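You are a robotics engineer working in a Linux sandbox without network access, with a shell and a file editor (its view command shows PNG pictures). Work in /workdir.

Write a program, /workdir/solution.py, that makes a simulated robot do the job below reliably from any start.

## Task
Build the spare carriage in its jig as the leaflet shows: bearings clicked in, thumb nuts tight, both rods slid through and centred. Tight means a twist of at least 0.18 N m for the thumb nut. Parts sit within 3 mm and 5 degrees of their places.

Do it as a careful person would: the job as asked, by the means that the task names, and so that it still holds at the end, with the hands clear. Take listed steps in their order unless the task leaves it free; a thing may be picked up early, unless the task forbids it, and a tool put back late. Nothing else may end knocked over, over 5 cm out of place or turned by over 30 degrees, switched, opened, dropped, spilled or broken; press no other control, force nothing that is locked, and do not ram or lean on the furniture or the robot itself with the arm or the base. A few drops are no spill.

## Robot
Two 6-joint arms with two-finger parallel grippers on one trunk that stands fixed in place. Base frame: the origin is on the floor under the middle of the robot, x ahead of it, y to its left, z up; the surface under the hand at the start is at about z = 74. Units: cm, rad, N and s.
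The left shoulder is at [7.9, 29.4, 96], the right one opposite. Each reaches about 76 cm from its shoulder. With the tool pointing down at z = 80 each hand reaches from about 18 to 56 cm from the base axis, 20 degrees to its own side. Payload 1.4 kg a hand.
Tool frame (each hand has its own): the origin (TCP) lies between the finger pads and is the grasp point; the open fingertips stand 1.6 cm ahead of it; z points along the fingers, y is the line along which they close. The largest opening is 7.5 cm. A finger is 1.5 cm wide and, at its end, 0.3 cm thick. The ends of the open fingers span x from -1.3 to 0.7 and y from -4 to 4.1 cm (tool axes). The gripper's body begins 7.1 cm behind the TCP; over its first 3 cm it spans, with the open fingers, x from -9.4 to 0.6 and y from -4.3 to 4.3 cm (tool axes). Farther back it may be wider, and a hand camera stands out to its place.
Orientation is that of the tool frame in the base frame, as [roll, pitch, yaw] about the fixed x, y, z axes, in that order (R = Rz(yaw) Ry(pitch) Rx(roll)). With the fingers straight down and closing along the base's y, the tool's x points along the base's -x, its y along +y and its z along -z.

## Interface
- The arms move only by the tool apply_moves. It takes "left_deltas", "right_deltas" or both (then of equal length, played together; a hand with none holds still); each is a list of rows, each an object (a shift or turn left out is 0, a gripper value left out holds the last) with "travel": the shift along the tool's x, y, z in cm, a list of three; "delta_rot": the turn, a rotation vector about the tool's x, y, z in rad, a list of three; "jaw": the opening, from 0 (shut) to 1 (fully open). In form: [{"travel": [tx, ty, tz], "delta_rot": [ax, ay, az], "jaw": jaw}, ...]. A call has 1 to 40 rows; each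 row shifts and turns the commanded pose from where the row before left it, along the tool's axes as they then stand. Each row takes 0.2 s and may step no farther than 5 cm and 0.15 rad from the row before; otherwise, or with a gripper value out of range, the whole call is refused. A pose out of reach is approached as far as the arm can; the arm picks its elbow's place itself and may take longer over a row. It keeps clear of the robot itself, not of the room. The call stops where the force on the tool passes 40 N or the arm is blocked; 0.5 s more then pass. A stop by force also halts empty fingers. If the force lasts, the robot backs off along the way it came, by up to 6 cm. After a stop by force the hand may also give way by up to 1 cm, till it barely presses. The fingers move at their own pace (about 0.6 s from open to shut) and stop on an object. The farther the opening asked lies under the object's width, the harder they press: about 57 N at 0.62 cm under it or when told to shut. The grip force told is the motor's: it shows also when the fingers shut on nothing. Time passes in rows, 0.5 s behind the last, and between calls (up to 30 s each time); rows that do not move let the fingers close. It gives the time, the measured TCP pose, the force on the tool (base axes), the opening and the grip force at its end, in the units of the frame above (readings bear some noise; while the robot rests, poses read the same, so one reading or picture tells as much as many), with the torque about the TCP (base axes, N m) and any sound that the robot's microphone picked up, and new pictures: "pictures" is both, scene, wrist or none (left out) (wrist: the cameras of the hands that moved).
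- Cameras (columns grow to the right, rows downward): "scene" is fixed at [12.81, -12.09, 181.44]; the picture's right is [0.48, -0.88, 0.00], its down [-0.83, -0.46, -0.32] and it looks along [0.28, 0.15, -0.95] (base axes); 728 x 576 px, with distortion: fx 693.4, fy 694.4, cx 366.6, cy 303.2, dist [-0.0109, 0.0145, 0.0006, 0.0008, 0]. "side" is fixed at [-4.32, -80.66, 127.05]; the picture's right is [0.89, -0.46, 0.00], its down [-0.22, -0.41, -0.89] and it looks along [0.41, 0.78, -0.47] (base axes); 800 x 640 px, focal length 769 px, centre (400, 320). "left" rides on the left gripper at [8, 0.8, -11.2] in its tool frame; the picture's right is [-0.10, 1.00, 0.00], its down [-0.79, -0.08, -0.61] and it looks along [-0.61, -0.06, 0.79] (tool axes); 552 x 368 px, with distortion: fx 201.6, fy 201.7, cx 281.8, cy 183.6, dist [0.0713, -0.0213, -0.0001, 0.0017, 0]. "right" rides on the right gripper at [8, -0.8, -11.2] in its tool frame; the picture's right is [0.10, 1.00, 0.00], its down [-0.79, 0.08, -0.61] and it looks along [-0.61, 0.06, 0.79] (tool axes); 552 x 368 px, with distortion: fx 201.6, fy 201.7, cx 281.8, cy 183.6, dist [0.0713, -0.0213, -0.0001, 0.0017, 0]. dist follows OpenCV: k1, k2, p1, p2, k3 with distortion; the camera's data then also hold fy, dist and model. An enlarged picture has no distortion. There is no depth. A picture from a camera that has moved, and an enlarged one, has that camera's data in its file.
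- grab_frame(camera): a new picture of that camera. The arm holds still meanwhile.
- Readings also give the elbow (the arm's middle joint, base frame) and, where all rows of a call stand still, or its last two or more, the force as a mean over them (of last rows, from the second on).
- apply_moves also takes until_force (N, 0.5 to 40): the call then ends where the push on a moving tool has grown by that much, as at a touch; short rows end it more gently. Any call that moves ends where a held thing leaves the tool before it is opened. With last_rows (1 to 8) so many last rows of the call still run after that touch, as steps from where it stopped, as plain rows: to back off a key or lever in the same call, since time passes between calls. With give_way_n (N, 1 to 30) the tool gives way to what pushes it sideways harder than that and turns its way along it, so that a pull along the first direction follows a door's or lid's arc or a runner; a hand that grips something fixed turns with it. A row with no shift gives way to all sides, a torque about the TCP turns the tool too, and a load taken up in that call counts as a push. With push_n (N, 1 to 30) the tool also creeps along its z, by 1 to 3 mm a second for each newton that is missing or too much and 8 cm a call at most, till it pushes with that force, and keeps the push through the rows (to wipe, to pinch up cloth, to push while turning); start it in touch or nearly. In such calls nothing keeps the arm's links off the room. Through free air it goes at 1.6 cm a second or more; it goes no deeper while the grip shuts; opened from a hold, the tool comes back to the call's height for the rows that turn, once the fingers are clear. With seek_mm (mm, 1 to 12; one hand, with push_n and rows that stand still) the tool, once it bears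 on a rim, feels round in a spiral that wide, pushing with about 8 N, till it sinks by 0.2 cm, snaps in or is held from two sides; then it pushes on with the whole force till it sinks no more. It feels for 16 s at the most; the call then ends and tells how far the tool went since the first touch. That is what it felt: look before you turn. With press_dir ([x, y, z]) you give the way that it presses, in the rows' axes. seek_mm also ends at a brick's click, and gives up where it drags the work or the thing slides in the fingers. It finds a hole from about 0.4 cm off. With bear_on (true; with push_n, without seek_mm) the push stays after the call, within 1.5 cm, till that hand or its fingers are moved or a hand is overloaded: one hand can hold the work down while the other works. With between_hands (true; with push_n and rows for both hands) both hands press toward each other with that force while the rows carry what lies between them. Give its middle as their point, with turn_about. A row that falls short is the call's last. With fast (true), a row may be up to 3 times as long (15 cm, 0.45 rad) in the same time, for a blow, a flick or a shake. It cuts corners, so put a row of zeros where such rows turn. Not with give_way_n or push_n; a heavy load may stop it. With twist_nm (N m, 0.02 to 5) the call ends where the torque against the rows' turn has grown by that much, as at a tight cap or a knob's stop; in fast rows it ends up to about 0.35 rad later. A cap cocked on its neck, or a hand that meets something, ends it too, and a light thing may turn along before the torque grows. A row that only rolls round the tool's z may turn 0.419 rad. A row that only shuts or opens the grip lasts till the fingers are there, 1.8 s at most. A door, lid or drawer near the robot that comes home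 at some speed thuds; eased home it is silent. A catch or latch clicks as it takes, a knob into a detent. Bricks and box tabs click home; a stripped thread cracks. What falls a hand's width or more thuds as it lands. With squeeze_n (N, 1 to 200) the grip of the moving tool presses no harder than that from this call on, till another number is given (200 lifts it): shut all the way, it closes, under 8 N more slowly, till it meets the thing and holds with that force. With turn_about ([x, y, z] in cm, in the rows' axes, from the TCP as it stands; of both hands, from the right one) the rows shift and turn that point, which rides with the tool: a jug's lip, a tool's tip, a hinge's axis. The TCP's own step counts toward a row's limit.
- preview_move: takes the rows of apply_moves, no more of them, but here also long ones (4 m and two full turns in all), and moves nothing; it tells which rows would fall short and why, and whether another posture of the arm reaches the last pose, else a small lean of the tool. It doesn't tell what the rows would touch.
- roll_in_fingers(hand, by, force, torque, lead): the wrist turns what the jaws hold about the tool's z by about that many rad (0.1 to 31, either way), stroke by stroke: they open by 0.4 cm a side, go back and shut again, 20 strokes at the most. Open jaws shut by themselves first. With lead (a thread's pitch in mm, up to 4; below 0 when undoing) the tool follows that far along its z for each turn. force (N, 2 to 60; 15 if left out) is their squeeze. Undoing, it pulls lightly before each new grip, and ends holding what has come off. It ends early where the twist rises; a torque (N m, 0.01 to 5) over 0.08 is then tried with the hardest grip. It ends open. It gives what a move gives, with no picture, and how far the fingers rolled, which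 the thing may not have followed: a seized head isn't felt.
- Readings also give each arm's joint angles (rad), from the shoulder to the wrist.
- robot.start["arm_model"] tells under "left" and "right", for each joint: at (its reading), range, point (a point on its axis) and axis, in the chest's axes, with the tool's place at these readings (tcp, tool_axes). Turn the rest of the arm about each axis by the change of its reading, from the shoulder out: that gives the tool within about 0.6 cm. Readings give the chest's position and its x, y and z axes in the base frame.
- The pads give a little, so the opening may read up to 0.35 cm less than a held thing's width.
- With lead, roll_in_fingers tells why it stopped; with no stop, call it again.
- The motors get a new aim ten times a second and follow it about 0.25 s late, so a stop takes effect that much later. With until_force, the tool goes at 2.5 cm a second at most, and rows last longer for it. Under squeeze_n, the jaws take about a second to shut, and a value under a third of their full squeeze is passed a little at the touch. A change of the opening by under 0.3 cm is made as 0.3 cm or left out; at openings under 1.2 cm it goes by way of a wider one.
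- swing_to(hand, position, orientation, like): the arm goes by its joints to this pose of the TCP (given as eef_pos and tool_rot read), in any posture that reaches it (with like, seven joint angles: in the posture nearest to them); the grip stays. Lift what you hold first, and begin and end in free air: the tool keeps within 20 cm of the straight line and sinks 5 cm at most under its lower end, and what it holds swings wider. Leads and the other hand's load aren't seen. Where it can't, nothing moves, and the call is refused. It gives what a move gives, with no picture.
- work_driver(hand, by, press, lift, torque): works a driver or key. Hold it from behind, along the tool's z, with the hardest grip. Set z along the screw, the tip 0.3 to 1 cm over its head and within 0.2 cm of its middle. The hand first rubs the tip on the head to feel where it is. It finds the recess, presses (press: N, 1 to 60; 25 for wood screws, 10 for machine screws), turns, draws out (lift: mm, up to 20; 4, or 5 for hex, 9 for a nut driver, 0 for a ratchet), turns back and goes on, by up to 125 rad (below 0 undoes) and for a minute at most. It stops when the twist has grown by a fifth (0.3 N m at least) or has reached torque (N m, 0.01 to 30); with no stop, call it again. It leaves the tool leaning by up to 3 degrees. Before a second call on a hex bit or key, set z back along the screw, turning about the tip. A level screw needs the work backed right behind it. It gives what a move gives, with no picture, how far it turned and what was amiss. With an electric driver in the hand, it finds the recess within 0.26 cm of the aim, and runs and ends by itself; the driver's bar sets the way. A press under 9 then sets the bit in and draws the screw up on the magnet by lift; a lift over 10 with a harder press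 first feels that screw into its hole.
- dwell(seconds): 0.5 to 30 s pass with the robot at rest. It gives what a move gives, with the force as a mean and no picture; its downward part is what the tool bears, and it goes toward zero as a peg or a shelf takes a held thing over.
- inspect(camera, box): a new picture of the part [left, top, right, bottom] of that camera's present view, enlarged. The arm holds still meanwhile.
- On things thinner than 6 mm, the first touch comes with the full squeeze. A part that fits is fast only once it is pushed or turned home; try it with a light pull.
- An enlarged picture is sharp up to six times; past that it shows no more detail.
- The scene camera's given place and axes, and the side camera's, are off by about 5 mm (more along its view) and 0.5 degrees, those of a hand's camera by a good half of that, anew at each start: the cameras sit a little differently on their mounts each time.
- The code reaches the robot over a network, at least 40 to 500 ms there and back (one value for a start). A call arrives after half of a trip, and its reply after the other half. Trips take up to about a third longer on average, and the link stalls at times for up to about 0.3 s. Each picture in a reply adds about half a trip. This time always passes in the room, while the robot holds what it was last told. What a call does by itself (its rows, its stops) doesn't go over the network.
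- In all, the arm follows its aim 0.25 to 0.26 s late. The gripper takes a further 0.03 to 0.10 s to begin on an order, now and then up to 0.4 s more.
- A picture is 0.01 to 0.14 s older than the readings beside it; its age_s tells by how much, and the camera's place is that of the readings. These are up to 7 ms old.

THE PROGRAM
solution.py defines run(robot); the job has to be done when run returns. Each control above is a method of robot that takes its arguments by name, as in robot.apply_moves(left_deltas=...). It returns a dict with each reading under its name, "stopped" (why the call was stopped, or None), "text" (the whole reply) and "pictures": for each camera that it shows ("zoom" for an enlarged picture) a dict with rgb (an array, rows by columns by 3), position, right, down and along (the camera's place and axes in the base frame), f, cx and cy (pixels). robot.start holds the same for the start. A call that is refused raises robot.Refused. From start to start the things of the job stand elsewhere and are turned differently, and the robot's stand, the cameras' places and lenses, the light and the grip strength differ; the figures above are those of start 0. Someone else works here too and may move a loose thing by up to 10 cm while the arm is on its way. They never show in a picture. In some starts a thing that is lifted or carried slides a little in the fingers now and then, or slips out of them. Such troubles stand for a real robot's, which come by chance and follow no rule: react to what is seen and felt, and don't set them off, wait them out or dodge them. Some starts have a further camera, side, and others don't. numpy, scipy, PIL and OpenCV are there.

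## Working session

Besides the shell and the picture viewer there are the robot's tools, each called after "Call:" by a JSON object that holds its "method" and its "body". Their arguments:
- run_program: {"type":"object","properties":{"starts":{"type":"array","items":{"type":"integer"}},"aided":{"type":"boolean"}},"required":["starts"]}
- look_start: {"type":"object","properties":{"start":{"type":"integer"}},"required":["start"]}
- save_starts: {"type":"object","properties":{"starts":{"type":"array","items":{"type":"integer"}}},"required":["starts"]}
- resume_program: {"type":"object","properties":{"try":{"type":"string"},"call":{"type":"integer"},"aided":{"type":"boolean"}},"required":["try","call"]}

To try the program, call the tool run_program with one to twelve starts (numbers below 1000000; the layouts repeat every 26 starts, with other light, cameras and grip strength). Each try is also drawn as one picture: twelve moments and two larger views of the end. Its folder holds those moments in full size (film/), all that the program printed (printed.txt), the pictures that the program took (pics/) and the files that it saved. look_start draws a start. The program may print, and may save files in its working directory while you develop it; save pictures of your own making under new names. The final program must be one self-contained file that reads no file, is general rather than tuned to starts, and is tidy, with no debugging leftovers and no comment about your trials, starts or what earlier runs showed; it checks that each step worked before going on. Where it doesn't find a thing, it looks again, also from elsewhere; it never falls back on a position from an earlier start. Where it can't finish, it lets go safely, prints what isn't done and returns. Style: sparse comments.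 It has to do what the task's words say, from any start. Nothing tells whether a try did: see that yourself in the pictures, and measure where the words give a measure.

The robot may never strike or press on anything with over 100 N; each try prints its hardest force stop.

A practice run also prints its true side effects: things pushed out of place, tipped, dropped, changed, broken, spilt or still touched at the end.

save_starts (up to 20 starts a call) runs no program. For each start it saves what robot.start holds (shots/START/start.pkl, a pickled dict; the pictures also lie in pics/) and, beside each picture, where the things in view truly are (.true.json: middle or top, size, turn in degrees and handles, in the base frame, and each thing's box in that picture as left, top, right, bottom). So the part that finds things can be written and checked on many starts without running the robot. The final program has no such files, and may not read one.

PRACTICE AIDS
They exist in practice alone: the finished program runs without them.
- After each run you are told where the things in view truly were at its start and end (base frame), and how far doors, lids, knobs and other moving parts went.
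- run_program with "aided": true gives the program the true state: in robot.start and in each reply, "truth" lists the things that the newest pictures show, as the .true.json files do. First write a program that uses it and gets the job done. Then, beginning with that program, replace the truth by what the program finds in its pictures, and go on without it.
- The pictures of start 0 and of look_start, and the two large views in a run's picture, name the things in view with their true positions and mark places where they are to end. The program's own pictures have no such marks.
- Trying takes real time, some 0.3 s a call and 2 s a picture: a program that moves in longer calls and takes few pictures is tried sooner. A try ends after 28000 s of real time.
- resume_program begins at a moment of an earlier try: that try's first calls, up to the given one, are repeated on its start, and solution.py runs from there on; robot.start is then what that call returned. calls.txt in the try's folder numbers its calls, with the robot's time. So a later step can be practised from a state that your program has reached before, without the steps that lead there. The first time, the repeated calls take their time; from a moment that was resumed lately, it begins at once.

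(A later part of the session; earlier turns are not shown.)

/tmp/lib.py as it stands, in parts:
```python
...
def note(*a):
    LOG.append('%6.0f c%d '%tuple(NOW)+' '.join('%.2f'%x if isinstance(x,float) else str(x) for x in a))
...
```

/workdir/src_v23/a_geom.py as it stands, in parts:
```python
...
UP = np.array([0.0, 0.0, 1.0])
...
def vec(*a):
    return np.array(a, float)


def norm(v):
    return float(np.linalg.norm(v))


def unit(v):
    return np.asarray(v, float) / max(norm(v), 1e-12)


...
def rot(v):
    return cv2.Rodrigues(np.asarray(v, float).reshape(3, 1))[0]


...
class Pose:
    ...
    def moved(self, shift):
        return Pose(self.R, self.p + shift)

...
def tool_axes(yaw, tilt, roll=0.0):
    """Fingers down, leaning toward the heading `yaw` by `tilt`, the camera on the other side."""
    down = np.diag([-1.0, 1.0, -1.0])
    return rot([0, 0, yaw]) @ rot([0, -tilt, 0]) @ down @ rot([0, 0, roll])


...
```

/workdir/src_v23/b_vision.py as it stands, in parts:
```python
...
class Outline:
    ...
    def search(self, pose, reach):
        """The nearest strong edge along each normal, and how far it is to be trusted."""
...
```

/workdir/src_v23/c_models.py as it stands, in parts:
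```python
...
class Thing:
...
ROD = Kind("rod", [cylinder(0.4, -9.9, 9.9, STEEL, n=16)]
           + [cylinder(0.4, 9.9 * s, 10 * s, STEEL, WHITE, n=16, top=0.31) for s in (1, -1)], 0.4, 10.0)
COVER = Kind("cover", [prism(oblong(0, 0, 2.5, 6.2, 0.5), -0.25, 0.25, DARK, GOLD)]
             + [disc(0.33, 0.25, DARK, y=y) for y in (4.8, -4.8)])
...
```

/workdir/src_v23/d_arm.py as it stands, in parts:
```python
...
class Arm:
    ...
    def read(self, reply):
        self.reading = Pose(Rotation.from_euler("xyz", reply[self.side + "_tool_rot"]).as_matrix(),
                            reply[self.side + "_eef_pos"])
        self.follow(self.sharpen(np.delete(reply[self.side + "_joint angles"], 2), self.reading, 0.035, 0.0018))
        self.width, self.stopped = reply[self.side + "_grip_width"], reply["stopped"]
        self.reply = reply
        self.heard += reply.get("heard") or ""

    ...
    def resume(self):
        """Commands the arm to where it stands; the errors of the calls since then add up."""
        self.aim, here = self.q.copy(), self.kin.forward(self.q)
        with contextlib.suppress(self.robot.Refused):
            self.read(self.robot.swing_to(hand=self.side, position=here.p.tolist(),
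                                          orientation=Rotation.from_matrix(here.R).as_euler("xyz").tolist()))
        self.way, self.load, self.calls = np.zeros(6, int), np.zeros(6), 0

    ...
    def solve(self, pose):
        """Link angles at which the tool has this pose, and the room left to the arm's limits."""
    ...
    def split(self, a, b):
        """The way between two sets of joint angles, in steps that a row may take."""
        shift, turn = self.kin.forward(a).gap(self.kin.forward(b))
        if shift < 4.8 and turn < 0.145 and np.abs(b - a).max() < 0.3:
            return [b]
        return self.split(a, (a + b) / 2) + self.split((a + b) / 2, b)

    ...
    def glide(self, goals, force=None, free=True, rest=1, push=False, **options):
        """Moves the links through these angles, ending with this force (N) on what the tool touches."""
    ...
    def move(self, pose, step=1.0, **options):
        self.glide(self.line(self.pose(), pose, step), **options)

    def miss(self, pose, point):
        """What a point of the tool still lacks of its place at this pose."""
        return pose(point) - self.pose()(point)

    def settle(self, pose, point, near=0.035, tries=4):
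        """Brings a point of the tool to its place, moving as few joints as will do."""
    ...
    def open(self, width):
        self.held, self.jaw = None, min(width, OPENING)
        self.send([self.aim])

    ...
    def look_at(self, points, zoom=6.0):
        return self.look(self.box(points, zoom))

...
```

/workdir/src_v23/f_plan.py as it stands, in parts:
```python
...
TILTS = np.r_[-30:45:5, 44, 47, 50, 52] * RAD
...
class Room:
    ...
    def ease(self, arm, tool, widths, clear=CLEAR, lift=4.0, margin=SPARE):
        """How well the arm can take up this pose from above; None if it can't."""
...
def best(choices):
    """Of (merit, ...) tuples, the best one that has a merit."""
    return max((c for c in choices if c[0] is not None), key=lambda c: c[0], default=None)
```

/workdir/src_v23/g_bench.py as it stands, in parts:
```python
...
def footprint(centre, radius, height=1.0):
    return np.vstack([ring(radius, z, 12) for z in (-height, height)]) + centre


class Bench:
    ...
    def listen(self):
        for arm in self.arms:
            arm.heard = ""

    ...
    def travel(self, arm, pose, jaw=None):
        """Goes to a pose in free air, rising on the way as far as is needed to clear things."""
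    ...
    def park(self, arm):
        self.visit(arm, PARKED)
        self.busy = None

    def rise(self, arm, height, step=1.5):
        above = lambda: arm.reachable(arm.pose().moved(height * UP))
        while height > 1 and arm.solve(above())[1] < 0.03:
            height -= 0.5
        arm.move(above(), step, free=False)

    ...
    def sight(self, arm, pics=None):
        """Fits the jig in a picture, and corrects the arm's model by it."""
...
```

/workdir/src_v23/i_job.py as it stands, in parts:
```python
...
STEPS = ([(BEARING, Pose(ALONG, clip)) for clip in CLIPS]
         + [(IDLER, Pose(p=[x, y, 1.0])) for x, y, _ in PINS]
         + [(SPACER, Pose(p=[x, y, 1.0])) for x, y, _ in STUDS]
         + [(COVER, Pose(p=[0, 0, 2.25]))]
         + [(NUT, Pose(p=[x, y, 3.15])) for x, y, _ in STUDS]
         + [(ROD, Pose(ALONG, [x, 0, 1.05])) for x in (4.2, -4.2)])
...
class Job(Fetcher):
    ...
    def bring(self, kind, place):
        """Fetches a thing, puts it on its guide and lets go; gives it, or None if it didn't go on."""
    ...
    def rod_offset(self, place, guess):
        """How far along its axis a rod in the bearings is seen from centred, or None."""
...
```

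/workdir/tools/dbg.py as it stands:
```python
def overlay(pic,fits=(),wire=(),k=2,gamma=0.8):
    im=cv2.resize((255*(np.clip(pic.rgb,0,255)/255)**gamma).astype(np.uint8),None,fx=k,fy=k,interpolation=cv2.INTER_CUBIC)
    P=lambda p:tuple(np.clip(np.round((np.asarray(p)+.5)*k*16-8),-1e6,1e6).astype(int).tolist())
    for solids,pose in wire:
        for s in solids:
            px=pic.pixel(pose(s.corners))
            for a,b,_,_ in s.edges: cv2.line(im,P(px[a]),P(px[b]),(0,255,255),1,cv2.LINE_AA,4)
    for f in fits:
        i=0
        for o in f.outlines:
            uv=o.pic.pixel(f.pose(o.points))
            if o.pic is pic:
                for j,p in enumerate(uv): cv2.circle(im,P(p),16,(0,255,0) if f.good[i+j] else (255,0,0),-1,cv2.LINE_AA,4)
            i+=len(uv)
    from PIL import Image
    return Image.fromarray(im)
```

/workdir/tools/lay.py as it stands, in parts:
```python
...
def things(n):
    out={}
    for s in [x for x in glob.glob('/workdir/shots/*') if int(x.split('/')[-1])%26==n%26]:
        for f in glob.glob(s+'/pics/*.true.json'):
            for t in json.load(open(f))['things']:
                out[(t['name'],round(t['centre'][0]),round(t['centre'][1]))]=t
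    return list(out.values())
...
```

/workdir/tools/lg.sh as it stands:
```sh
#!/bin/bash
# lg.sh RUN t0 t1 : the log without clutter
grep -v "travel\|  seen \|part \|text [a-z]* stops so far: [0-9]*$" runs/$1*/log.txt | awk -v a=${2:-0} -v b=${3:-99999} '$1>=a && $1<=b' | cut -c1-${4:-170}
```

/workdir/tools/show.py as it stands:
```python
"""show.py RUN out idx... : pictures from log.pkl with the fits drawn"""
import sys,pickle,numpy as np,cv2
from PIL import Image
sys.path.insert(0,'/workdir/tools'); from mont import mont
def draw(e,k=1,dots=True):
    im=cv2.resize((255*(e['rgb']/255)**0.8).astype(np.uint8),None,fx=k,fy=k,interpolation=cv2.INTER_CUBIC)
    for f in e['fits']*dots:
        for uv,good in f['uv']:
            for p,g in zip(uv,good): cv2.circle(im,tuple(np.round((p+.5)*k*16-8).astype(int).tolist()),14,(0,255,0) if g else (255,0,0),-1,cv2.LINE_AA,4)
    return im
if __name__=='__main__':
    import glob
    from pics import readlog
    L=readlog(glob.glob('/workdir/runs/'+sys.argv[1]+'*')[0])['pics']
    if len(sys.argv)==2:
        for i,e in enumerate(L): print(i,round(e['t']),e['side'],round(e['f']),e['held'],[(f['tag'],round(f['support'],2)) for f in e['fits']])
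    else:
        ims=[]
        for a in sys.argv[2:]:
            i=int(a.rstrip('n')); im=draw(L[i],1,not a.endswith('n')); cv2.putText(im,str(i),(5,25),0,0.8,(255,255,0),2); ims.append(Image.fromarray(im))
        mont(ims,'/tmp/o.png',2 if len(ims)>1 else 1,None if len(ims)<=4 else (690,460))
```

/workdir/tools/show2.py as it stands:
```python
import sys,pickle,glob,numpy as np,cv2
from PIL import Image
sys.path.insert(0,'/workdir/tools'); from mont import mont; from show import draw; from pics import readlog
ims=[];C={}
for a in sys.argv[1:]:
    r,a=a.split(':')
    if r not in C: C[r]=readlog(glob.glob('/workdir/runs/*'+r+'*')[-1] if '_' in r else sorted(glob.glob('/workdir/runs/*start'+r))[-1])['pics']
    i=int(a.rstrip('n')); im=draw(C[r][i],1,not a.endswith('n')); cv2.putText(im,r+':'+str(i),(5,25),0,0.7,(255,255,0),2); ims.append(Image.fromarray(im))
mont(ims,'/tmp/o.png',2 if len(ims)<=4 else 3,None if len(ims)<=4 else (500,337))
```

View /tmp/o.png

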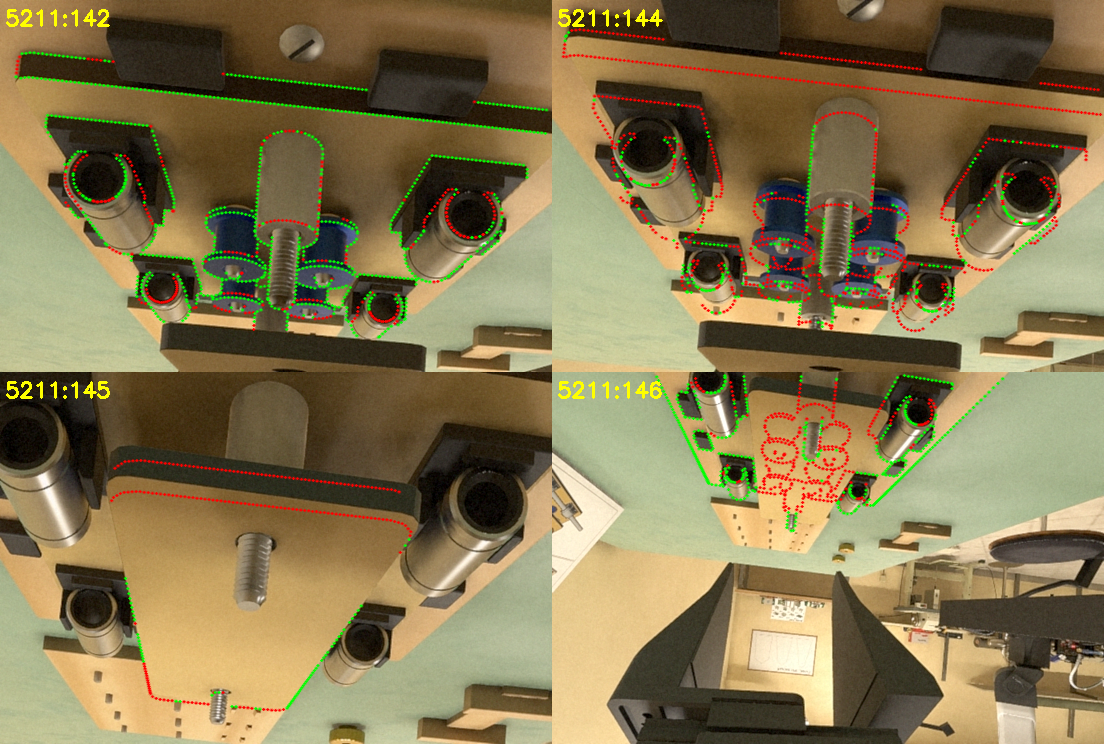

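```bash
cd /workdir && cat > /tmp/fed2.py <<'E'
import glob,re,numpy as np
for r in sorted(glob.glob('runs/02[123]_start*')):
    try: L=open(r+'/log.txt').read().split('\n')
    except: continue
    seq=[]
    for l in L:
        m=re.search(r'fed (\S+) step (\S+) made (\S+) stir (\S+) \[([^\]]*)\]',l)
        if m:
            v=np.array(m[5].split(),float); seq.append((float(m[1]),float(m[4]),v))
        elif 'pop' in l and seq: seq.append(None)
        elif seq:
            if seq[0] and seq[0][0]<-10:
                print(r[5:8],r[14:],' '.join('POP' if s is None else '%.1f%s(%d,%d)'%(s[0],'*'*int(round(s[1]/0.012)),100*s[2][0],100*s[2][2]) for s in seq)[:230])
            seq=[]
E
python3 /tmp/fed2.py
```

```text
022 4162 -12.5(1,-6) -11.4(-1,-9) -9.9(-1,-3) -8.7(-5,-5) -7.5(-4,-6) -6.3(-3,-7)
022 4162 -12.6(-3,-5) -11.4(-3,-5) -10.1(0,-8) -8.8(-2,-6) -7.5(-1,-8) -6.2(-1,-12)
022 4170 -12.0(-15,5) -10.7(3,-6) -9.5(3,-6) -8.2(1,-7) -7.3(8,-11) -7.2(6,-10) -6.6*(0,-5)
022 4170 -12.1(8,14) -10.8(10,-1) -9.6(18,-4) -8.6(24,-4) -7.5(24,-7) -6.4(20,-5)
022 4171 -12.4(-35,-11) -11.3(36,83) -9.9(-51,-25) -8.5(11,65) -7.2(-28,-17) -6.3(12,18)
022 4171 -12.5(2,9) -11.0(19,6) -9.7(6,-4) -8.5(23,6) -7.1(-9,1) -6.2(-8,-3)
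022 4176 -12.3(6,-13) -11.0(0,-6) -9.8(1,-11) -8.5(0,-11) -7.2(-1,-14) -6.2(-3,-12)
022 4176 -12.4(-4,-1) -11.0(-4,-4) -9.7(-3,-6) -8.4(-1,-4) -7.2(-5,-7) -6.5(3,-2)
022 4178 -12.8(5,-6) -11.9(6,-6) -10.9(4,-10) -9.9(3,-10) -8.8(-1,-10) -7.7(1,-13) -7.2(-6,-20) -7.2(-9,-19) -7.1*(-2,-9) -6.0**(-1,10)
022 4178 -12.7(9,-5) -11.6(9,-7) -10.7(9,-7) -9.7(11,-7) -8.7(10,-6) -7.5(2,1) -6.3(2,-11)
022 4182 -12.4(-14,2) -11.0(-10,17) -9.6(-5,13) -8.3(-13,-7) -6.9(-6,-10) -6.1(-6,-10)
023 5200 -12.3(-2,-3) -11.1(4,-3) -9.8(-1,-5) -8.7(-2,-5) -7.4(1,-10) -6.2(-8,-13)
023 5200 -12.6(6,-9) -11.4(5,-10) -10.2(5,-11) -8.9(6,-12) -7.9(3,-13) -6.8(9,-15) -6.1(-3,-24)
023 5201 -12.6(-1,-5) -11.2(-2,-11) -9.8(6,-13) -8.3(4,-9) -7.0(3,-10) -6.1(-1,-12)
023 5201 -12.1(2,3) -10.7(1,0) -9.4(-1,-4) -8.2(0,-7) -7.1(-1,-11) -5.9(-5,-14)
023 5203 -13.0(-11,5) -11.8(-2,10) -10.6(-7,9) -9.3(-8,4) -8.1(-2,-2) -7.0(-1,-4) -7.0(0,-4) -5.8*(-3,-8) -6.5(1,4)
023 5203 -12.1(-6,-2) -10.8(5,-8) -9.4(1,-7) -8.2(3,-8) -7.1(3,-11) -7.0(6,-17) -5.7*(5,-14) -6.6(5,-2) -5.8(6,-11) -6.4(5,-5)
023 5205 -12.4(-3,-2) -11.1(-5,-7) -9.8(-2,-11) -8.7(3,-11) -7.3(-1,-5) -7.1(-5,-7) -7.0*(1,9) -6.1**(-7,-6)
023 5205 -12.4(4,-5) -11.1(3,-10) -9.7(10,-5) -8.4(19,-7) -7.3(7,-7) -7.1(14,-6) -5.9*(10,-3)
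023 5206 -10.9(-19,36) -9.5(-5,12) -8.3(-9,-11) -7.0(-12,-11) -6.9(-17,-12) -6.9(-14,-6) -6.9*(-14,-8) -6.7**(-16,1) -5.6***(-9,-4) -6.9(-9,6) -6.0(-1,1)
023 5206 -13.1(-5,-6) -11.7(-9,-8) -10.5(-11,-9) -9.4(-5,-5) -8.2(-4,-5) -6.9(-5,-7) -6.3(-3,-6)
023 5209 -11.7(-28,12) -10.2(-8,21) -8.6(-18,-6) -8.4(-5,-8) POP -7.2*(1,-5)
023 5209 -13.3(-56,-13) -12.5(-59,4) -11.7(-69,2) -11.0(-73,2) -10.0(-61,-11) -9.3(-36,-8) -9.2(-39,-15) -8.5*(-67,-27) -7.8(-36,-21) -6.7(-48,-23) -6.7(-47,-21) -6.0(-44,-34)
023 5210 -13.1(-6,8) -12.1(3,13) -11.1(11,6) -9.9(10,3) -8.7(11,5) -7.5(7,3) -7.3(11,-1) -7.3*(1,-1) -7.2**(4,-1) -6.1***(-4,0)
023 5210 -12.7(-7,24) -11.8(5,7) -10.8(7,5) -10.0(4,4) -9.0(9,5) -8.3(5,4) -7.3(1,-11) -6.4(2,-15)
023 5211 -12.3(-17,22) -12.1(-13,28) POP -10.8*(1,26)
023 5219 -12.4(1,-5) -11.0(-1,-10) -9.6(-2,-2) -8.1(-1,-8) -6.9(4,-7) -6.2(4,-2)
023 5219 -12.3(-4,0) -11.0(10,-3) -9.6(2,-1) -8.2(-1,-5) -7.1(3,-4) -7.0(5,-15) -5.7*(-9,2) -6.6(-10,9)
023 5222 -12.5(6,-1) -11.3(2,2) -10.0(3,-3) -9.1(9,-6) -7.8(3,-4) -7.0(9,-8) -6.9(3,-10) -6.1*(2,-3)
023 5222 -12.1(-7,-10) -10.7(-7,-10) -9.2(-4,-12) -7.8(1,-11) -7.0(5,-13) -6.9(3,-19) -5.7*(0,-12) -6.3(-4,-11)
023 5225 -12.4(4,-5) -11.1(3,-4) -9.8(6,-11) -8.3(-3,-4) -7.3(5,-6) -7.2(5,-7) -6.5*(-7,-3)
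023 5225 -12.5(-4,-9) -11.2(0,-6) -10.0(-1,0) -8.6(-5,-9) -7.5(4,-6) -6.1(2,-5)
```

```bash
cd /workdir && cat tools/tr.py | head -20; python3 tools/tr.py 023_start5211 1638 1665 | cut -c1-220; cat src/a_geom.py | sed -n 95,163p
```

```text
exec(open('/tmp/lib.py').read())
import sys,glob
L=pickle.load(open(glob.glob('/workdir/runs/'+sys.argv[1]+'*/log.pkl')[0],'rb'))['trace']
t0,t1=float(sys.argv[2]),float(sys.argv[3])
np.set_printoptions(precision=3,suppress=True,linewidth=250)
for e in L:
    if t0<=e['t']<=t1:
        k=Kinematics(e['side'],vec(6,30 if e['side']=='left' else -30,96))
        d=twist(k.forward(e['q']),k.forward(e['aim']))
        print('%.0f'%e['t'],e['n'],'lag',e['aim']-e['q'],'off',np.round(d[:3],1),np.round(norm(d[3:]),2),'p',np.round(e['p'],2),'F',e['F'],'M',e['M'],'w',e['w'])
1640 40 lag [-0.008  0.026 -0.026 -0.029 -0.033 -0.022] off [1.1 0.  0.1] 0.05 p [ 61.05 -23.81  85.58] F [-9.9, 2.2, -0.9] M [-0.09, 0.13, -0.1] w 0.66
1642 7 lag [-0.006  0.022 -0.018 -0.015 -0.024 -0.008] off [ 0.6  0.  -0.2] 0.03 p [ 62.44 -23.77  83.21] F [-9.8, 1.9, 0.0] M [-0.06, 0.0, -0.11] w 0.66
1645 9 lag [ 0.008  0.029  0.009 -0.026  0.013  0.01 ] off [-0.4  0.3 -1.7] 0.02 p [ 61.67 -23.63  77.88] F [0.6, -1.2, 2.4] M [0.04, 0.06, 0.06] w 0.66
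1646 5 lag [ 0.009  0.031 -0.035 -0.021  0.011  0.008] off [ 1.   0.4 -0.3] 0.02 p [ 61.81 -22.04  77.81] F [-10.6, -0.3, 1.4] M [0.03, 0.08, 0.09] w 0.66
1648 5 lag [ 0.009  0.029 -0.033  0.016  0.012  0.008] off [ 0.2  0.3 -0.7] 0.02 p [ 61.87 -21.2   77.78] F [-10.1, -0.8, 0.6] M [0.09, -0.15, 0.12] w 0.66
1650 2 lag [ 0.01   0.024 -0.016 -0.004 -0.004 -0.001] off [ 0.1  0.6 -0.7] 0.01 p [ 62.63 -21.18  78.18] F [-11.5, -0.3, 0.8] M [0.01, -0.12, -0.04] w 0.66
1650 2 lag [ 0.01  -0.003 -0.004  0.009 -0.006 -0.002] off [-0.1  0.7  0.3] 0.01 p [ 62.08 -21.1   77.98] F [-0.7, 0.3, -0.9] M [0.01, -0.09, -0.02] w 0.66
1652 2 lag [ 0.002  0.032 -0.032 -0.003 -0.005 -0.001] off [ 0.5  0.2 -0.6] 0.01 p [ 62.1  -21.1   77.98] F [-9.3, -0.2, 2.3] M [-0.05, 0.03, 0.01] w 0.66
1652 2 lag [ 0.001  0.029 -0.031 -0.004 -0.006 -0.002] off [ 0.6  0.2 -0.5] 0.01 p [ 62.13 -21.1   77.83] F [-11.0, 1.2, 1.2] M [-0.07, -0.06, 0.02] w 0.66
1655 9 lag [ 0.026 -0.034  0.014 -0.032  0.013  0.015] off [0.5 1.3 1.7] 0.04 p [ 62.27 -20.29  77.98] F [9.5, -5.0, -2.0] M [0.31, 0.09, 0.24] w 0.66
1657 6 lag [ 0.007  0.026  0.014 -0.019 -0.046 -0.021] off [-0.7  1.  -1.3] 0.05 p [ 62.32 -19.77  77.63] F [1.6, -0.6, 1.8] M [-0.15, 0.13, -0.18] w 0.66
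1658 4 lag [ 0.011  0.023 -0.031 -0.003  0.033  0.019] off [ 0.6  0.2 -0.4] 0.03 p [ 62.48 -18.16  77.65] F [-9.9, -2.3, 1.4] M [0.13, -0.14, 0.24] w 0.66
1659 4 lag [ 0.036  0.02  -0.015 -0.043  0.035  0.036] off [ 0.6  1.6 -0.3] 0.02 p [ 62.45 -17.93  77.59] F [-8.4, -6.2, 4.5] M [0.3, 0.02, 0.68] w 0.66
1664 21 lag [ 0.011  0.028 -0.035  0.028  0.019 -0.015] off [ 0.1  0.3 -0.8] 0.03 p [ 62.36 -16.59  77.61] F [-8.0, -1.0, 0.8] M [0.15, -0.09, 0.0] w 0.66

def tool_axes(yaw, tilt, roll=0.0):
    """Fingers down, leaning toward the heading `yaw` by `tilt`, the camera on the other side."""
    down = np.diag([-1.0, 1.0, -1.0])
    return rot([0, 0, yaw]) @ rot([0, -tilt, 0]) @ down @ rot([0, 0, roll])


# ---------------------------------------------------------------- arm kinematics

SHOULDER, UPPER, FORE, WRIST, ELBOW_SET = 2.0, 26.4, 25.225, 7.4, 0.24
FLANGE = vec(4.4, 0, 16.63)
LIMITS = np.array([[-2.583, 3.019], [-1.535, 2.059], [0.035, 3.054],
                   [-1.535, 1.535], [0.035, 3.106], [-2.059, 2.059]])
MIRROR = np.diag([1.0, -1.0, 1.0])


class Kinematics:
    """Closed-form model of one arm; the left is the mirror image of the right."""

    def __init__(self, side, base):
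        self.M = MIRROR if side == "left" else np.eye(3)
        self.base = np.array(base, float)

    def chain(self, q):
        out, side = level(q[0]), level(q[0] + math.pi / 2)
        along = lambda a: math.sin(a) * out + math.cos(a) * UP
        a3 = q[1] + q[2] + q[3]
        shoulder = SHOULDER * out
        elbow = shoulder + UPPER * along(q[1])
        wrist = elbow + FORE * along(q[1] + q[2] - ELBOW_SET)
        centre = wrist + WRIST * along(a3)
        z = math.sin(q[4]) * along(a3) + math.cos(q[4]) * side
        w = along(a3 + math.pi / 2)
        x = math.cos(q[5]) * w + math.sin(q[5]) * cross(z, w)
        R = np.stack([x, cross(z, x), z], 1)
        points = np.array([0 * out, shoulder, elbow, wrist, centre, centre]) @ self.M + self.base
        axes = np.array([UP, side, side, side, w, z]) @ self.M * self.M[1, 1]
        return Pose(self.M @ R @ self.M, self.M @ (centre + R @ FLANGE) + self.base), points, axes

    def forward(self, q):
        return self.chain(q)[0]

    def jacobian(self, q):
        pose, points, axes = self.chain(q)
        return np.vstack([np.cross(axes, pose.p - points).T, axes.T])

    def inverse(self, pose):
        """Joint angles, and the reach to spare in cm (below zero: out of reach)."""
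        R = self.M @ pose.R @ self.M
        centre = self.M @ (pose.p - self.base) - R @ FLANGE
        q0 = math.atan2(centre[1], centre[0])
        out, side = level(q0), level(q0 + math.pi / 2)
        x, z = R[:, 0], R[:, 2]
        a3 = math.atan2(z @ out, z[2]) % (2 * math.pi)
        r = centre @ out - WRIST * math.sin(a3) - SHOULDER
        h = centre[2] - WRIST * math.cos(a3)
        d = math.hypot(r, h)
        bend = math.acos(max(-1, min(1, (d * d - UPPER ** 2 - FORE ** 2) / (2 * UPPER * FORE))))
        q1 = math.atan2(r, h) - math.atan2(FORE * math.sin(bend), UPPER + FORE * math.cos(bend))
        q2 = bend + ELBOW_SET
        w = math.cos(a3) * out - math.sin(a3) * UP
        q = vec(q0, q1, q2, a3 - q1 - q2, math.acos(max(-1, min(1, z @ side))),
                math.atan2(-R[:, 1] @ w, x @ w))
        return q, UPPER + FORE - d

    def spare(self, pose):
        """Room to the nearest limit: cm of reach, or tenths of a radian of a joint."""
        q, reach = self.inverse(pose)
        return min(reach, 10 * float(np.min(np.minimum(q - LIMITS[:, 0], LIMITS[:, 1] - q))))
```

```bash
cd /workdir && cat mk.sh exp/dbg0.py | cut -c1-200; grep -n "CHECKPOINT" runs/023_start5206/log.txt | tail -5; grep -n "CHECKPOINT" runs/023_start5210/log.txt | tail -5;  grep -n "CHECKPOINT" runs/023_start5211/log.txt | tail -6
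```

```text
#!/bin/bash
# mk.sh [run-folder call] [extra.py]
cd /workdir; cat src/*.py exp/dbg0.py tools/refine.py tools/dbg.py tools/load.py > /tmp/lib.py
cat src/*.py exp/dbg0.py > solution.py
if [ -d "$1" ]; then python - "$1" "$2" >> solution.py <<'P'
import sys,pickle,base64,zlib
S=pickle.load(open(sys.argv[1]+'/states.pkl','rb')); c=int(sys.argv[2])
print('import base64,zlib\nRESUME=(%d,pickle.loads(zlib.decompress(base64.b64decode(%r))))'%(c,base64.b64encode(zlib.compress(pickle.dumps(S[c])))))
P
shift; shift; fi
for f in "$@"; do cat $f >> solution.py; done
import pickle,time,os
np.set_printoptions(precision=2,suppress=True,linewidth=220)
LOG=[];PICS=[];NOW=[0.0,0]
def note(*a):
    LOG.append('%6.0f c%d '%tuple(NOW)+' '.join('%.2f'%x if isinstance(x,float) else str(x) for x in a))
TR=[]
def trace(arm,n):
    r=arm.reply; NOW[0]=r["time"]
    TR.append(dict(t=r['time'],side=arm.side,n=n,q=arm.q.copy(),aim=arm.aim.copy(),way=arm.way.copy(),load=arm.load.copy(),drag=arm.drag.copy(),w=arm.width,g=r[arm.side+'_grasp_force'],F=r[arm.side+'_
    extra=[l for l in r['text'].split('\n') if not l.startswith(('left_','right_','time','chest','stops so far')) and 'joints allow' not in l]
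    if extra: note('   text',arm.side,' | '.join(extra)[:260])
def keep(arm,pic):
    pic.n=len(PICS)
    PICS.append(dict(t=NOW[0],side=arm.side,call=NOW[1],f=pic.f,c=pic.c,pose=(pic.pose.R,pic.pose.p),links=pic.links,tint=pic.tint,width=arm.width,eye=(arm.eye.R,arm.eye.p),hold=(arm.hold.R,arm.hold.p
def snap(tag,fit,pics):
    for pic in pics:
        PICS[pic.n]['fits'].append(dict(tag=tag,pose=(fit.pose.R,fit.pose.p),support=fit.support,count=fit.count,
            uv=[(o.pic.pixel(fit.pose(o.points)).astype(np.float32),fit.good[i:i+len(o.points)]) for o,i in zip(fit.outlines,np.cumsum([0]+[len(o.points) for o in fit.outlines])) if o.pic is pic] if f
def dump():
    note('CPU',time.process_time())
    open('log.txt','w').write('\n'.join(LOG)+'\n'); pickle.dump(dict(pics=PICS,trace=TR),open('log.pkl','wb'))
class Counted:
    def __init__(s,r): s.r=r; s.start=r.start; s.Refused=r.Refused
    def __getattr__(s,n):
        def f(*a,**k):
            NOW[1]+=1; return getattr(s.r,n)(*a,**k)
        return f
def plain(x,job):
    if isinstance(x,Pose): return ('Pose',x.R,x.p)
    if isinstance(x,Thing): return ('Thing',job.things.index(x))
    if isinstance(x,Arm): return ('Arm',x.side)
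    if isinstance(x,Solid): return ('Solid',x.__dict__)
    return x
def unplain(x,job):
    if isinstance(x,tuple) and x and isinstance(x[0],str):
        if x[0]=='Pose': return Pose(x[1],x[2])
        if x[0]=='Thing': return job.things[x[1]]
        if x[0]=='Arm': return getattr(job,x[1])
        if x[0]=='Solid': s=Solid.__new__(Solid); s.__dict__.update(x[1]); return s
    return x
STATES={}
def checkpoint(job,tag,**k):
    note('CHECKPOINT',tag,'call',NOW[1])
    STATES[NOW[1]]=copy.deepcopy(dict(tag=tag,t=NOW[0],extra={a:plain(b,job) for a,b in k.items()},things=[(t.kind.name,t.pose.R,t.pose.p,t.merit,t.mounted) for t in job.things],
        job={a:plain(b,job) for a,b in job.__dict__.items() if a not in('things','arms','left','right')},
        arms=[{a:plain(b,job) for a,b in arm.__dict__.items() if a not in('robot','kin','reply')}|{'base':arm.kin.base} for arm in job.arms]))
    STATES[NOW[1]]['arms']=[a|{'lens':{k:(v if k!='rgb' else np.zeros((368,552,0))) for k,v in a['lens'].items()}} for a in STATES[NOW[1]]['arms']]
    pickle.dump(STATES,open('states.pkl','wb')); open('log.txt','w').write('\n'.join(LOG)+'\n')
def restore(robot,S):
    job=Job.__new__(Job); K={k.name:k for k in globals().values() if isinstance(k,Kind)}; job.things=[]
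    for n,R,p,m,mo in S['things']:
        t=Thing(K[n],Pose(R,p),m); t.mounted=mo; job.things.append(t)
    job.arms=job.right,job.left=Arm.__new__(Arm),Arm.__new__(Arm)
    for arm,d in zip(job.arms,S['arms']):
        arm.calls=0; arm.__dict__.update({a:unplain(b,job) for a,b in d.items()}); arm.robot=robot; arm.kin=Kinematics(arm.side,d['base'])
    job.failures=[]; job.__dict__.update({a:unplain(b,job) for a,b in S['job'].items()})
    return job,{a:unplain(b,job) for a,b in S['extra'].items()}
RESUME=None
def run(robot):
    import traceback
    robot=Counted(robot)
    try:
        if RESUME:
            job,extra=restore(robot,RESUME[1]); NOW[:]=RESUME[1]['t'],RESUME[0]
        else: job,extra=Job(robot),{}
        main(job,extra)
    except Exception:
        note(traceback.format_exc()); print(traceback.format_exc().strip().split('\n')[-1],'at %.0f s'%NOW[0])
    finally: dump()
def main(job,extra):
    if not job.jig: job.survey()
    if RESUME:
        job.busy and job.busy.resume()
    for kind,pose in STEPS:
        place=job.jig@pose
        if not any(t.mounted and t.kind is kind and norm(t.pose.p-place.p)<1 for t in job.things):
            if 'thing' in extra:
                th=extra.pop('thing')
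                if {BEARING: job.click, NUT: job.screw_down, ROD: job.centre}.get(kind, job.check)(th,place): th.pose,th.mounted=place,True; continue
            checkpoint(job,kind.name); job.mount(kind,place)
    checkpoint(job,'end'); job.busy and job.park(job.busy); print('done at %.0f s'%NOW[0])
569:  1461 c848 CHECKPOINT let go call 848
703:  1655 c1006 CHECKPOINT rod call 1006
712:  1672 c1017 CHECKPOINT held call 1017
729:  1701 c1041 CHECKPOINT let go call 1041
791:  1832 c1132 CHECKPOINT end call 1132
664:  1747 c1047 CHECKPOINT let go call 1047
810:  1989 c1223 CHECKPOINT rod call 1223
819:  2011 c1237 CHECKPOINT held call 1237
852:  2068 c1284 CHECKPOINT let go call 1284
969:  2256 c1420 CHECKPOINT end call 1420
630:  1612 c1022 CHECKPOINT rod call 1022
639:  1630 c1033 CHECKPOINT held call 1033
654:  1668 c1056 CHECKPOINT let go call 1056
742:  1781 c1165 CHECKPOINT held call 1165
772:  1831 c1209 CHECKPOINT let go call 1209
815:  1924 c1276 CHECKPOINT rod call 1276
```

```bash
cd /workdir && cat > exp/r1.py <<'E'
def push_rod(self, rod, place, target=0.0):
    stroke = place(target * UP) - rod.pose.p
    room, way, choices = self.room(rod), unit(stroke), []
    for arm, tilt in itertools.product(self.arms, TILTS[TILTS >= 0]):
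        R = self.jig.R @ tool_axes(0, tilt)
        side = math.copysign(1, R[:, 1] @ way)
        R, point = R @ rot([-0.177 * side, 0, 0]), vec(-0.5, 0.45 * side, 0.3)
        tool = Pose(R, rod.pose.p - 10 * way - R @ point)
        eases = [room.ease(arm, tool.moved(s * way), (0.0,), lift=3) for s in np.linspace(-1.5, norm(stroke), 5)]
        if None not in eases:
            choices.append((min(eases) + 0.4 * (arm is self.busy), arm, tool, point))
    _, arm, tool, point = best(choices)
    note('push', arm.side, math.degrees(math.acos(-tool.R[2, 2])), stroke)
    self.travel(arm, tool.moved(3.5 * UP - 1.5 * way), 0.0)
    self.sight(arm)
    arm.move(tool.moved(-1.5 * way))
    arm.settle(tool.moved(-1.3 * way), point, 0.15, 2)
    arm.look_at(footprint(rod.pose.p - 10 * way, 3))
    done = lambda: -arm.miss(tool, point) @ way
    lag = 0.0
    for _ in range(20):
        start = done(); rest = norm(stroke) - start
        if rest < 0.05: break
        step = min(rest + lag, 2.0) if rest > 2.4 or rest < 0.6 else rest - 0.3 + lag
        arm.glide([arm.solve(tool.moved((start + step * s) * way))[0] for s in (0.25, 0.5, 0.75, 0.92, 1)], free=False)
        made = done() - start
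        note('pushed', float(done() - norm(stroke) + target), 'step', float(step), 'made', float(made), arm.miss(tool.moved(done() * way), point), np.round(arm.aim - arm.q, 3).tolist(), arm.heard)
        lag = np.clip(step - made, 0, 1.5) if made < rest else 0
    rod.pose = rod.pose.moved(done() * way)
    arm.look_at(footprint(rod.pose.p - 10 * way, 3))
    arm.move(tool.moved((done() - 1.0) * way), free=False)
    self.rise(arm, 4)
Job.push_rod = push_rod
_feed = Job.feed
def feed(self, arm, line, target, near):
    if target < -1: _feed(self, arm, line, -12.4, 0.3)
    else: _feed(self, arm, line, target, near)
Job.feed = feed
ROD_SHORT = 12.0
def main(job, extra):
    job.busy and job.busy.resume()
    if not any(t.kind is COVER and t.mounted for t in job.things):
        job.things = [t for t in job.things if t.kind is not COVER] + [Thing(COVER, job.jig @ Pose(p=[0, 0, 2.25]))]; job.things[-1].mounted = True
    for kind, pose in STEPS[-2:]:
        place = job.jig @ pose; job.listen()
        rod = job.bring(ROD, place)
        if not rod: note('no'); continue
        arm = job.busy
        arm.look_at(rod.pose(ROD.points * 1.1))
        job.rise(arm, 4, 1.0)
        arm.look_at(rod.pose(ROD.points * 1.1))
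        off = (rod.pose.p - place.p) @ place.R[:, 2]
        for k in range(4):
            rod.pose = place @ Pose(p=off * UP)
            job.push_rod(rod, place, 1.5 * np.sign(-off) if k == 1 else 0.0)
            bel = (rod.pose.p - place.p) @ place.R[:, 2]
            off = job.rod_offset(place, bel)
            note('offset', off, 'believed', float(bel)); print('offset', off, bel)
            if off is None: break
        rod.pose, rod.mounted = place, True
    job.park(job.busy)
E
./mk.sh runs/023_start5211 1022 exp/r1.py
```

```text
(no output)
```

Call:
{"method": "resume_program", "body": {"try": "023_start5211", "call": 1022}}

```text
start 5211: the program ran to its end; ended at 2031 s after 389 calls; force stops 0; side effects: none; picture: runs/024_start5211/film.png
truly, at the start (base frame, cm): belt idler middle [59.9, 11.1, 75.5], turned -57.0 degrees; belt idler middle [52.3, 6.0, 74.7], turned 118.0 degrees; belt idler middle [78.6, 22.3, 74.7], turned -93.0 degrees; belt idler middle [42.8, -1.5, 74.7], turned -95.0 degrees; spacer middle [44.9, 2.7, 75.0], turned -47.0 degrees; spacer middle [70.2, 4.2, 75.0], turned -81.0 degrees; guide rod middle [41.3, -28.7, 76.0], turned -77.0 degrees; guide rod middle [45.6, -27.7, 76.0], turned -77.0 degrees; cover plate middle [41.3, 13.6, 75.6], turned -86.0 degrees; linear bearing middle [70.3, 9.5, 74.7], turned 45.0 degrees; linear bearing middle [55.1, 14.8, 75.5], turned -56.0 degrees; linear bearing middle [54.2, 37.2, 74.7], turned 161.0 degrees; linear bearing middle [45.4, -14.4, 74.7], turned -141.0 degrees; thumb nut middle [47.5, 22.3, 74.6], turned 77.0 degrees; thumb nut middle [46.4, 31.3, 74.6], turned 38.0 degrees; plate rest middle [41.3, 13.6, 74.7], turned -86.0 degrees
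truly, at the end (base frame, cm): belt idler middle [56.9, -3.3, 77.3], turned -60.0 degrees; belt idler middle [59.5, -3.3, 77.3], turned 92.0 degrees; belt idler middle [56.9, -6.7, 77.3], turned -98.0 degrees; belt idler middle [59.5, -6.7, 77.3], turned -120.0 degrees; spacer middle [58.1, -9.8, 77.3], turned -73.0 degrees; spacer middle [58.2, -0.2, 77.3], turned -105.0 degrees; guide rod middle [54.1, -11.9, 76.8], turned 95.0 degrees; guide rod middle [61.0, -16.6, 76.1], turned 80.0 degrees; cover plate middle [58.2, -4.9, 78.5], turned -89.0 degrees; linear bearing middle [62.4, -1.4, 77.4], turned 89.0 degrees; linear bearing middle [54.0, -1.3, 77.4], turned -90.0 degrees; linear bearing middle [53.9, -8.4, 77.7], turned 95.0 degrees; linear bearing middle [62.4, -8.5, 77.6], turned -98.0 degrees; thumb nut middle [58.2, -0.2, 79.4], turned 119.0 degrees; thumb nut middle [58.2, -9.8, 79.4], turned -34.0 degrees; rod rest middle [43.5, -28.2, 75.0], turned -77.0 degrees
offset -2.7954070351379463 0.12459296486204695
offset -3.362653746309679 1.6573462536902879
offset None 0.027017877199251528
offset -3.5276515974486635 0.09234840255131725
offset 1.8388455053422978 1.6388455053422888
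offset -3.1326159237289897 -0.03261592372899512
offset -4.40289386045956 -0.02289386045960124
```

```bash
cd /workdir; tools/lg.sh 024_start5211 1640 1720 170 | grep -v "  end\|tip \["; echo ...; tools/lg.sh 024_start5211 1830 1930 170 | grep -v "  end\|tip \[" | tail -32; python3 tools/show.py 024_start5211 | sed -n 8,22p
```

```text
  1642 c1037 sight right doubt 0.06 sup 0.67 690 [ 0.31 -0.23  0.14  0.35 -0.1   0.03]
  1642 c1038 held rod 0.78 116 rear -0.04 74.84 tip moved [ 0.03  0.04 -0.02] w 0.66
  1646 c1043 held rod 0.66 219 rear 0.04 52.24 tip moved [-0.1  -0.03 -0.08] w 0.66
  1646 c1043 register 0.76 347 [-0.01 -0.11  0.15] [ 0.11 -0.13 -0.35]
  1646 c1043 line up [ 0.03 -0.    0.09] [-0.14  0.01 -0.02]
  1649 c1045 lined 0 [-0.02  0.04 -0.01]
  1651 c1046   feel 0 0.43 0.09 0.26 lead 0.15 [8.5, -3.2, -2.2]
  1653 c1047   feel 0 1.06 0.34 0.13 lead 0.60 [10.8, -0.4, -4.0]
  1654 c1048 fed -12.82 step 1.30 made 0.91 stir 0.00 [-0.07  0.    0.48] [0.02, 0.02, 0.017, -0.021, 0.028, 0.032]
  1656 c1049    text right heard: pop
  1656 c1049 fed -12.23 step 0.81 made 0.59 stir 0.00 [-0.04 -0.    0.52] [0.016, 0.019, 0.02, -0.02, 0.025, 0.018]
  1660 c1054 push right 31.52 [ 0.49 12.22  0.  ]
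  1668 c1057 sight right doubt 0.06 sup 0.66 599 [-0.31 -0.2   0.13  0.27  0.09 -0.43]
  1674 c1062 pushed -11.45 step 2.00 made 2.07 [ 0.01 -0.    0.24] [0.008, -0.044, 0.013, -0.011, 0.02, 0.012] pop
  1676 c1063 pushed -9.35 step 2.00 made 2.10 [-0.11  0.   -0.1 ] [0.009, -0.041, -0.019, -0.017, 0.024, 0.011] pop
  1677 c1064 pushed -7.33 step 2.00 made 2.02 [-0.08  0.   -0.14] [0.011, 0.03, -0.023, -0.014, 0.024, 0.013] pop
  1679 c1065 pushed -5.34 step 2.00 made 1.99 [-0.04  0.   -0.27] [0.009, 0.036, -0.029, 0.03, 0.015, 0.008] pop
  1681 c1066 pushed -3.41 step 2.00 made 1.93 [-0.16  0.01 -0.25] [0.011, 0.031, -0.02, 0.023, 0.02, 0.011] pop
  1683 c1067 pushed -1.67 step 2.00 made 1.74 [-0.22  0.01 -0.28] [0.013, 0.034, -0.024, 0.028, 0.016, 0.017] pop
  1684 c1068 pushed -0.30 step 1.63 made 1.37 [-0.25  0.01 -0.38] [0.014, 0.036, -0.024, 0.027, 0.017, 0.014] pop
  1686 c1069 pushed -0.18 step 0.55 made 0.11 [-0.25  0.01 -0.37] [0.016, 0.036, -0.025, 0.026, 0.011, 0.017] pop
  1688 c1070 pushed 0.12 step 0.62 made 0.31 [-0.22  0.01 -0.37] [0.014, 0.036, -0.024, 0.026, 0.013, 0.012] pop
  1695 c1075 sight right doubt 0.05 sup 0.78 1022 [ 0.17  0.26  0.28 -0.07 -0.02 -0.12]
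  1697 c1081 sight right doubt 0.04 sup 0.77 1039 [ 0.1   0.27  0.13  0.2  -0.33 -0.23]
  1700 c1085 sight right doubt 0.05 sup 0.75 440 [ 0.18  0.11  0.11  0.1   0.21 -0.13]
  1700 c1087 offset -2.80 believed 0.12
  1700 c1087 push right 31.52 [0.17 4.29 0.  ]
  1704 c1089 sight right doubt 0.04 sup 0.61 1180 [-0.26 -0.03  0.07  0.02 -0.24 -0.09]
  1710 c1094 pushed -2.24 step 2.00 made 1.88 [ 0.01 -0.   -0.01] [0.011, 0.029, -0.016, 0.01, 0.021, 0.011] pop
  1712 c1095 pushed -0.52 step 2.00 made 1.72 [-0.05  0.   -0.05] [0.013, 0.035, -0.027, 0.026, 0.018, 0.015] pop
  1714 c1096 pushed 1.17 step 2.00 made 1.69 [-0.21  0.01 -0.24] [0.012, 0.037, -0.024, 0.024, 0.013, 0.014] pop
  1715 c1097 pushed 1.32 step 0.64 made 0.14 [-0.25  0.01 -0.23] [0.015, 0.037, -0.025, 0.025, 0.011, 0.014] pop
  1717 c1098 pushed 1.39 step 0.68 made 0.07 [-0.25  0.01 -0.21] [0.015, 0.038, -0.028, 0.026, 0.003, 0.014] pop
  1719 c1099 pushed 1.66 step 0.72 made 0.27 [-0.3   0.01 -0.2 ] [0.013, 0.032, -0.015, 0.017, 0.004, 0.011] pop
...
  1850 c1246 register 0.71 760 [-0.06 -0.14 -0.18] [-0.09  0.14 -0.11]
  1850 c1246 line up [ 0.15 -0.1   0.03] [ 0.18 -0.01 -0.12]
  1852 c1247 lined 0 [ 0.02 -0.01  0.02]
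  1854 c1248   feel 0 0.43 0.09 0.06 lead 0.15 [10.6, -4.2, -1.1]
  1856 c1249   feel 0 1.05 0.07 -0.01 lead 0.44 [0.8, -0.6, 1.5]
  1857 c1250 fed -12.31 step 1.30 made 1.43 stir 0.00 [-0.08  0.   -0.08] [0.007, -0.035, 0.002, -0.001, 0.024, 0.011]
  1862 c1255 push right 14.21 [ 0.5  12.31  0.  ]
  1869 c1258 sight right doubt 0.04 sup 0.67 1032 [-0.4  -0.12  0.14 -0.26  0.05 -0.23]
  1875 c1263 pushed -12.30 step 2.00 made 1.33 [-0.13  0.01 -0.22] [0.016, -0.037, 0.013, -0.017, 0.001, 0.015] 
  1877 c1264    text right heard: pop
  1877 c1264 pushed -10.58 step 2.00 made 1.72 [ 0.18 -0.01  0.04] [0.01, -0.039, 0.004, -0.015, 0.012, 0.014] pop
  1879 c1265 pushed -8.81 step 2.00 made 1.77 [-0.4   0.02 -0.08] [0.011, 0.028, -0.019, -0.007, 0.018, 0.012] pop
  1880 c1266 pushed -6.92 step 2.00 made 1.89 [-0.19  0.01 -0.12] [0.011, 0.031, -0.025, -0.009, 0.025, 0.013] pop
  1882 c1267 pushed -4.90 step 2.00 made 2.02 [-0.21  0.01 -0.2 ] [0.009, 0.031, -0.023, 0.018, 0.021, 0.01] pop
  1884 c1268 pushed -3.26 step 2.00 made 1.64 [-0.28  0.01 -0.38] [0.014, 0.036, -0.022, 0.014, 0.012, 0.014] pop
  1886 c1269 pushed -1.66 step 2.00 made 1.60 [-0.45  0.02 -0.54] [0.015, 0.035, -0.014, 0.009, 0.012, 0.017] pop
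  1888 c1270 pushed -0.49 step 1.76 made 1.17 [-0.52  0.02 -0.66] [0.018, 0.035, -0.009, 0.002, 0.008, 0.021] pop
  1889 c1271 pushed -0.31 step 1.08 made 0.18 [-0.52  0.02 -0.68] [0.022, 0.039, -0.016, 0.004, -0.0, 0.018] pop
  1891 c1272 pushed 0.09 step 1.20 made 0.40 [-0.53  0.02 -0.72] [0.02, 0.04, -0.016, 0.005, 0.001, 0.02] pop
  1897 c1277 sight right doubt 0.03 sup 0.65 933 [ 0.17  0.01  0.09  0.02 -0.02  0.07]
  1900 c1283 sight right doubt 0.03 sup 0.59 1204 [ 0.02 -0.1  -0.17  0.2  -0.07  0.06]
  1903 c1289 sight right doubt 0.04 sup 0.62 1160 [ 0.12  0.14 -0.01 -0.12 -0.25  0.21]
  1908 c1296 sight right doubt 0.02 sup 0.62 1009 [ 0.   -0.09 -0.06 -0.09  0.02  0.14]
  1908 c1298 offset -3.53 believed 0.09
  1908 c1298 push right 14.21 [0.2  5.02 0.  ]
  1911 c1300 sight right doubt 0.03 sup 0.66 1013 [-0.19  0.03  0.1  -0.25 -0.03 -0.05]
  1916 c1304 pushed -2.89 step 2.00 made 1.88 [ 0.01 -0.   -0.08] [0.009, 0.032, -0.025, 0.017, 0.017, 0.013] pop
  1918 c1305 pushed -1.33 step 2.00 made 1.57 [-0.16  0.01 -0.3 ] [0.015, 0.034, -0.02, 0.01, 0.015, 0.015] pop
  1920 c1306 pushed 0.15 step 2.00 made 1.48 [-0.2   0.01 -0.47] [0.015, 0.042, -0.026, 0.013, 0.011, 0.018] pop
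  1922 c1307 pushed 1.01 step 1.58 made 0.86 [-0.32  0.01 -0.6 ] [0.016, 0.04, -0.015, 0.002, 0.001, 0.011] pop
  1923 c1308 pushed 1.24 step 1.20 made 0.22 [-0.29  0.01 -0.62] [0.021, 0.045, -0.025, 0.006, 0.0, 0.018] pop
  1925 c1309 pushed 1.64 step 1.24 made 0.40 [-0.34  0.01 -0.7 ] [0.019, 0.046, -0.023, 0.007, 0.0, 0.016] pop
7 1646 right 1110 rod [('reg', 0.76)]
8 1646 right 368 rod [('held', 0.66)]
9 1658 right 428 None []
10 1660 right 424 None []
11 1668 right 501 None [('sight', 0.66)]
12 1672 right 1219 None []
13 1688 right 1190 None []
14 1695 right 388 None [('sight', 0.78)]
15 1695 right 1216 None []
16 1695 right 1224 None []
17 1695 right 594 None []
18 1695 right 622 None []
19 1697 right 382 None [('sight', 0.77)]
20 1697 right 1227 None []
21 1697 right 1245 None []
```

```bash
cd /workdir && python3 tools/show.py 024_start5211 | awk '$2>=1845 && $2<=1895'; python3 tools/tr.py 024_start5211 1649 1657 | cut -c1-200;  python3 tools/tr.py 024_start5211 1870 1880 | cut -c1-200; ls runs/024_start5211 runs/024_start5211/film
```

```text
111 1848 right 1213 rod [('held', 0.71), ('reg', 0.78)]
112 1848 right 1061 rod [('reg', 0.78)]
113 1848 right 368 rod [('held', 0.71)]
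114 1850 right 1213 rod [('held', 0.72), ('reg', 0.71)]
115 1850 right 1071 rod [('reg', 0.71)]
116 1850 right 367 rod [('held', 0.72)]
117 1860 right 399 None []
118 1862 right 429 None []
119 1869 right 479 None [('sight', 0.67)]
120 1873 right 953 None []
121 1891 right 912 None []
1651 9 lag [ 0.023 -0.038  0.023 -0.036  0.013  0.016] off [0.4 1.1 1.6] 0.04 p [ 62.44 -20.17  78.13] F [8.5, -3.2, -2.2] M [0.27, -0.02, 0.27] w 0.66
1653 7 lag [ 0.006 -0.042  0.019 -0.021 -0.043 -0.013] off [0.3 1.1 2.1] 0.07 p [ 62.58 -19.56  77.99] F [10.8, -0.4, -4.0] M [-0.18, 0.12, -0.14] w 0.66
1654 4 lag [ 0.02   0.02   0.017 -0.021  0.028  0.032] off [-0.7  0.6 -1.6] 0.04 p [ 62.4  -18.65  77.43] F [2.0, -5.1, 5.3] M [0.28, 0.11, 0.54] w 0.66
1656 4 lag [ 0.016  0.019  0.02  -0.02   0.025  0.018] off [-0.7  0.5 -1.6] 0.03 p [ 62.39 -18.06  77.39] F [2.1, -2.9, 3.1] M [0.31, 0.07, 0.22] w 0.66
1871 6 lag [-0.002  0.035  0.013 -0.015  0.021 -0.   ] off [-0.8 -0.4 -1.9] 0.04 p [ 53.34 -27.94  77.86] F [0.6, -0.2, 2.6] M [0.13, 0.06, 0.03] w 0.0
1872 2 lag [ 0.011  0.026 -0.009 -0.013  0.001  0.   ] off [ 0.1  0.5 -1. ] 0.01 p [ 53.07 -27.87  77.16] F [-7.7, -0.4, 2.1] M [0.02, 0.07, 0.01] w 0.0
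1873 2 lag [ 0.009 -0.046 -0.002 -0.019 -0.003 -0.001] off [1.3 0.4 2.2] 0.07 p [ 53.14 -27.76  77.31] F [4.9, -1.9, -3.2] M [-0.01, 0.09, -0.02] w 0.0
1875 6 lag [ 0.016 -0.037  0.013 -0.017  0.001  0.015] off [0.6 0.8 1.4] 0.04 p [ 53.4  -26.43  77.7 ] F [10.7, -2.8, -1.3] M [0.14, 0.08, 0.07] w 0.0
1877 6 lag [ 0.01  -0.039  0.004 -0.015  0.012  0.014] off [0.9 0.3 1.7] 0.05 p [ 53.17 -24.71  77.45] F [8.0, -1.4, -2.3] M [0.05, 0.1, 0.09] w 0.0
1879 6 lag [ 0.011  0.028 -0.019 -0.007  0.018  0.012] off [ 0.3  0.3 -0.8] 0.02 p [ 53.82 -22.96  77.55] F [-10.2, -1.5, 0.9] M [0.06, 0.01, 0.09] w 0.0
runs/024_start5211:
calls.txt
film
film.png
log.pkl
log.txt
pics
printed.txt
solution.py
states.pkl

runs/024_start5211/film:
00_0s.png
01_56s.png
02_120s.png
03_203s.png
04_322s.png
05_498s.png
06_689s.png
07_900s.png
08_1111s.png
09_1372s.png
10_1688s.png
11_2031s.png
```

```bash
cd /workdir && python3 tools/show2.py 024_start5211:117n 024_start5211:119n 024_start5211:120n 024_start5211:121n
```

```text
(no output)
```

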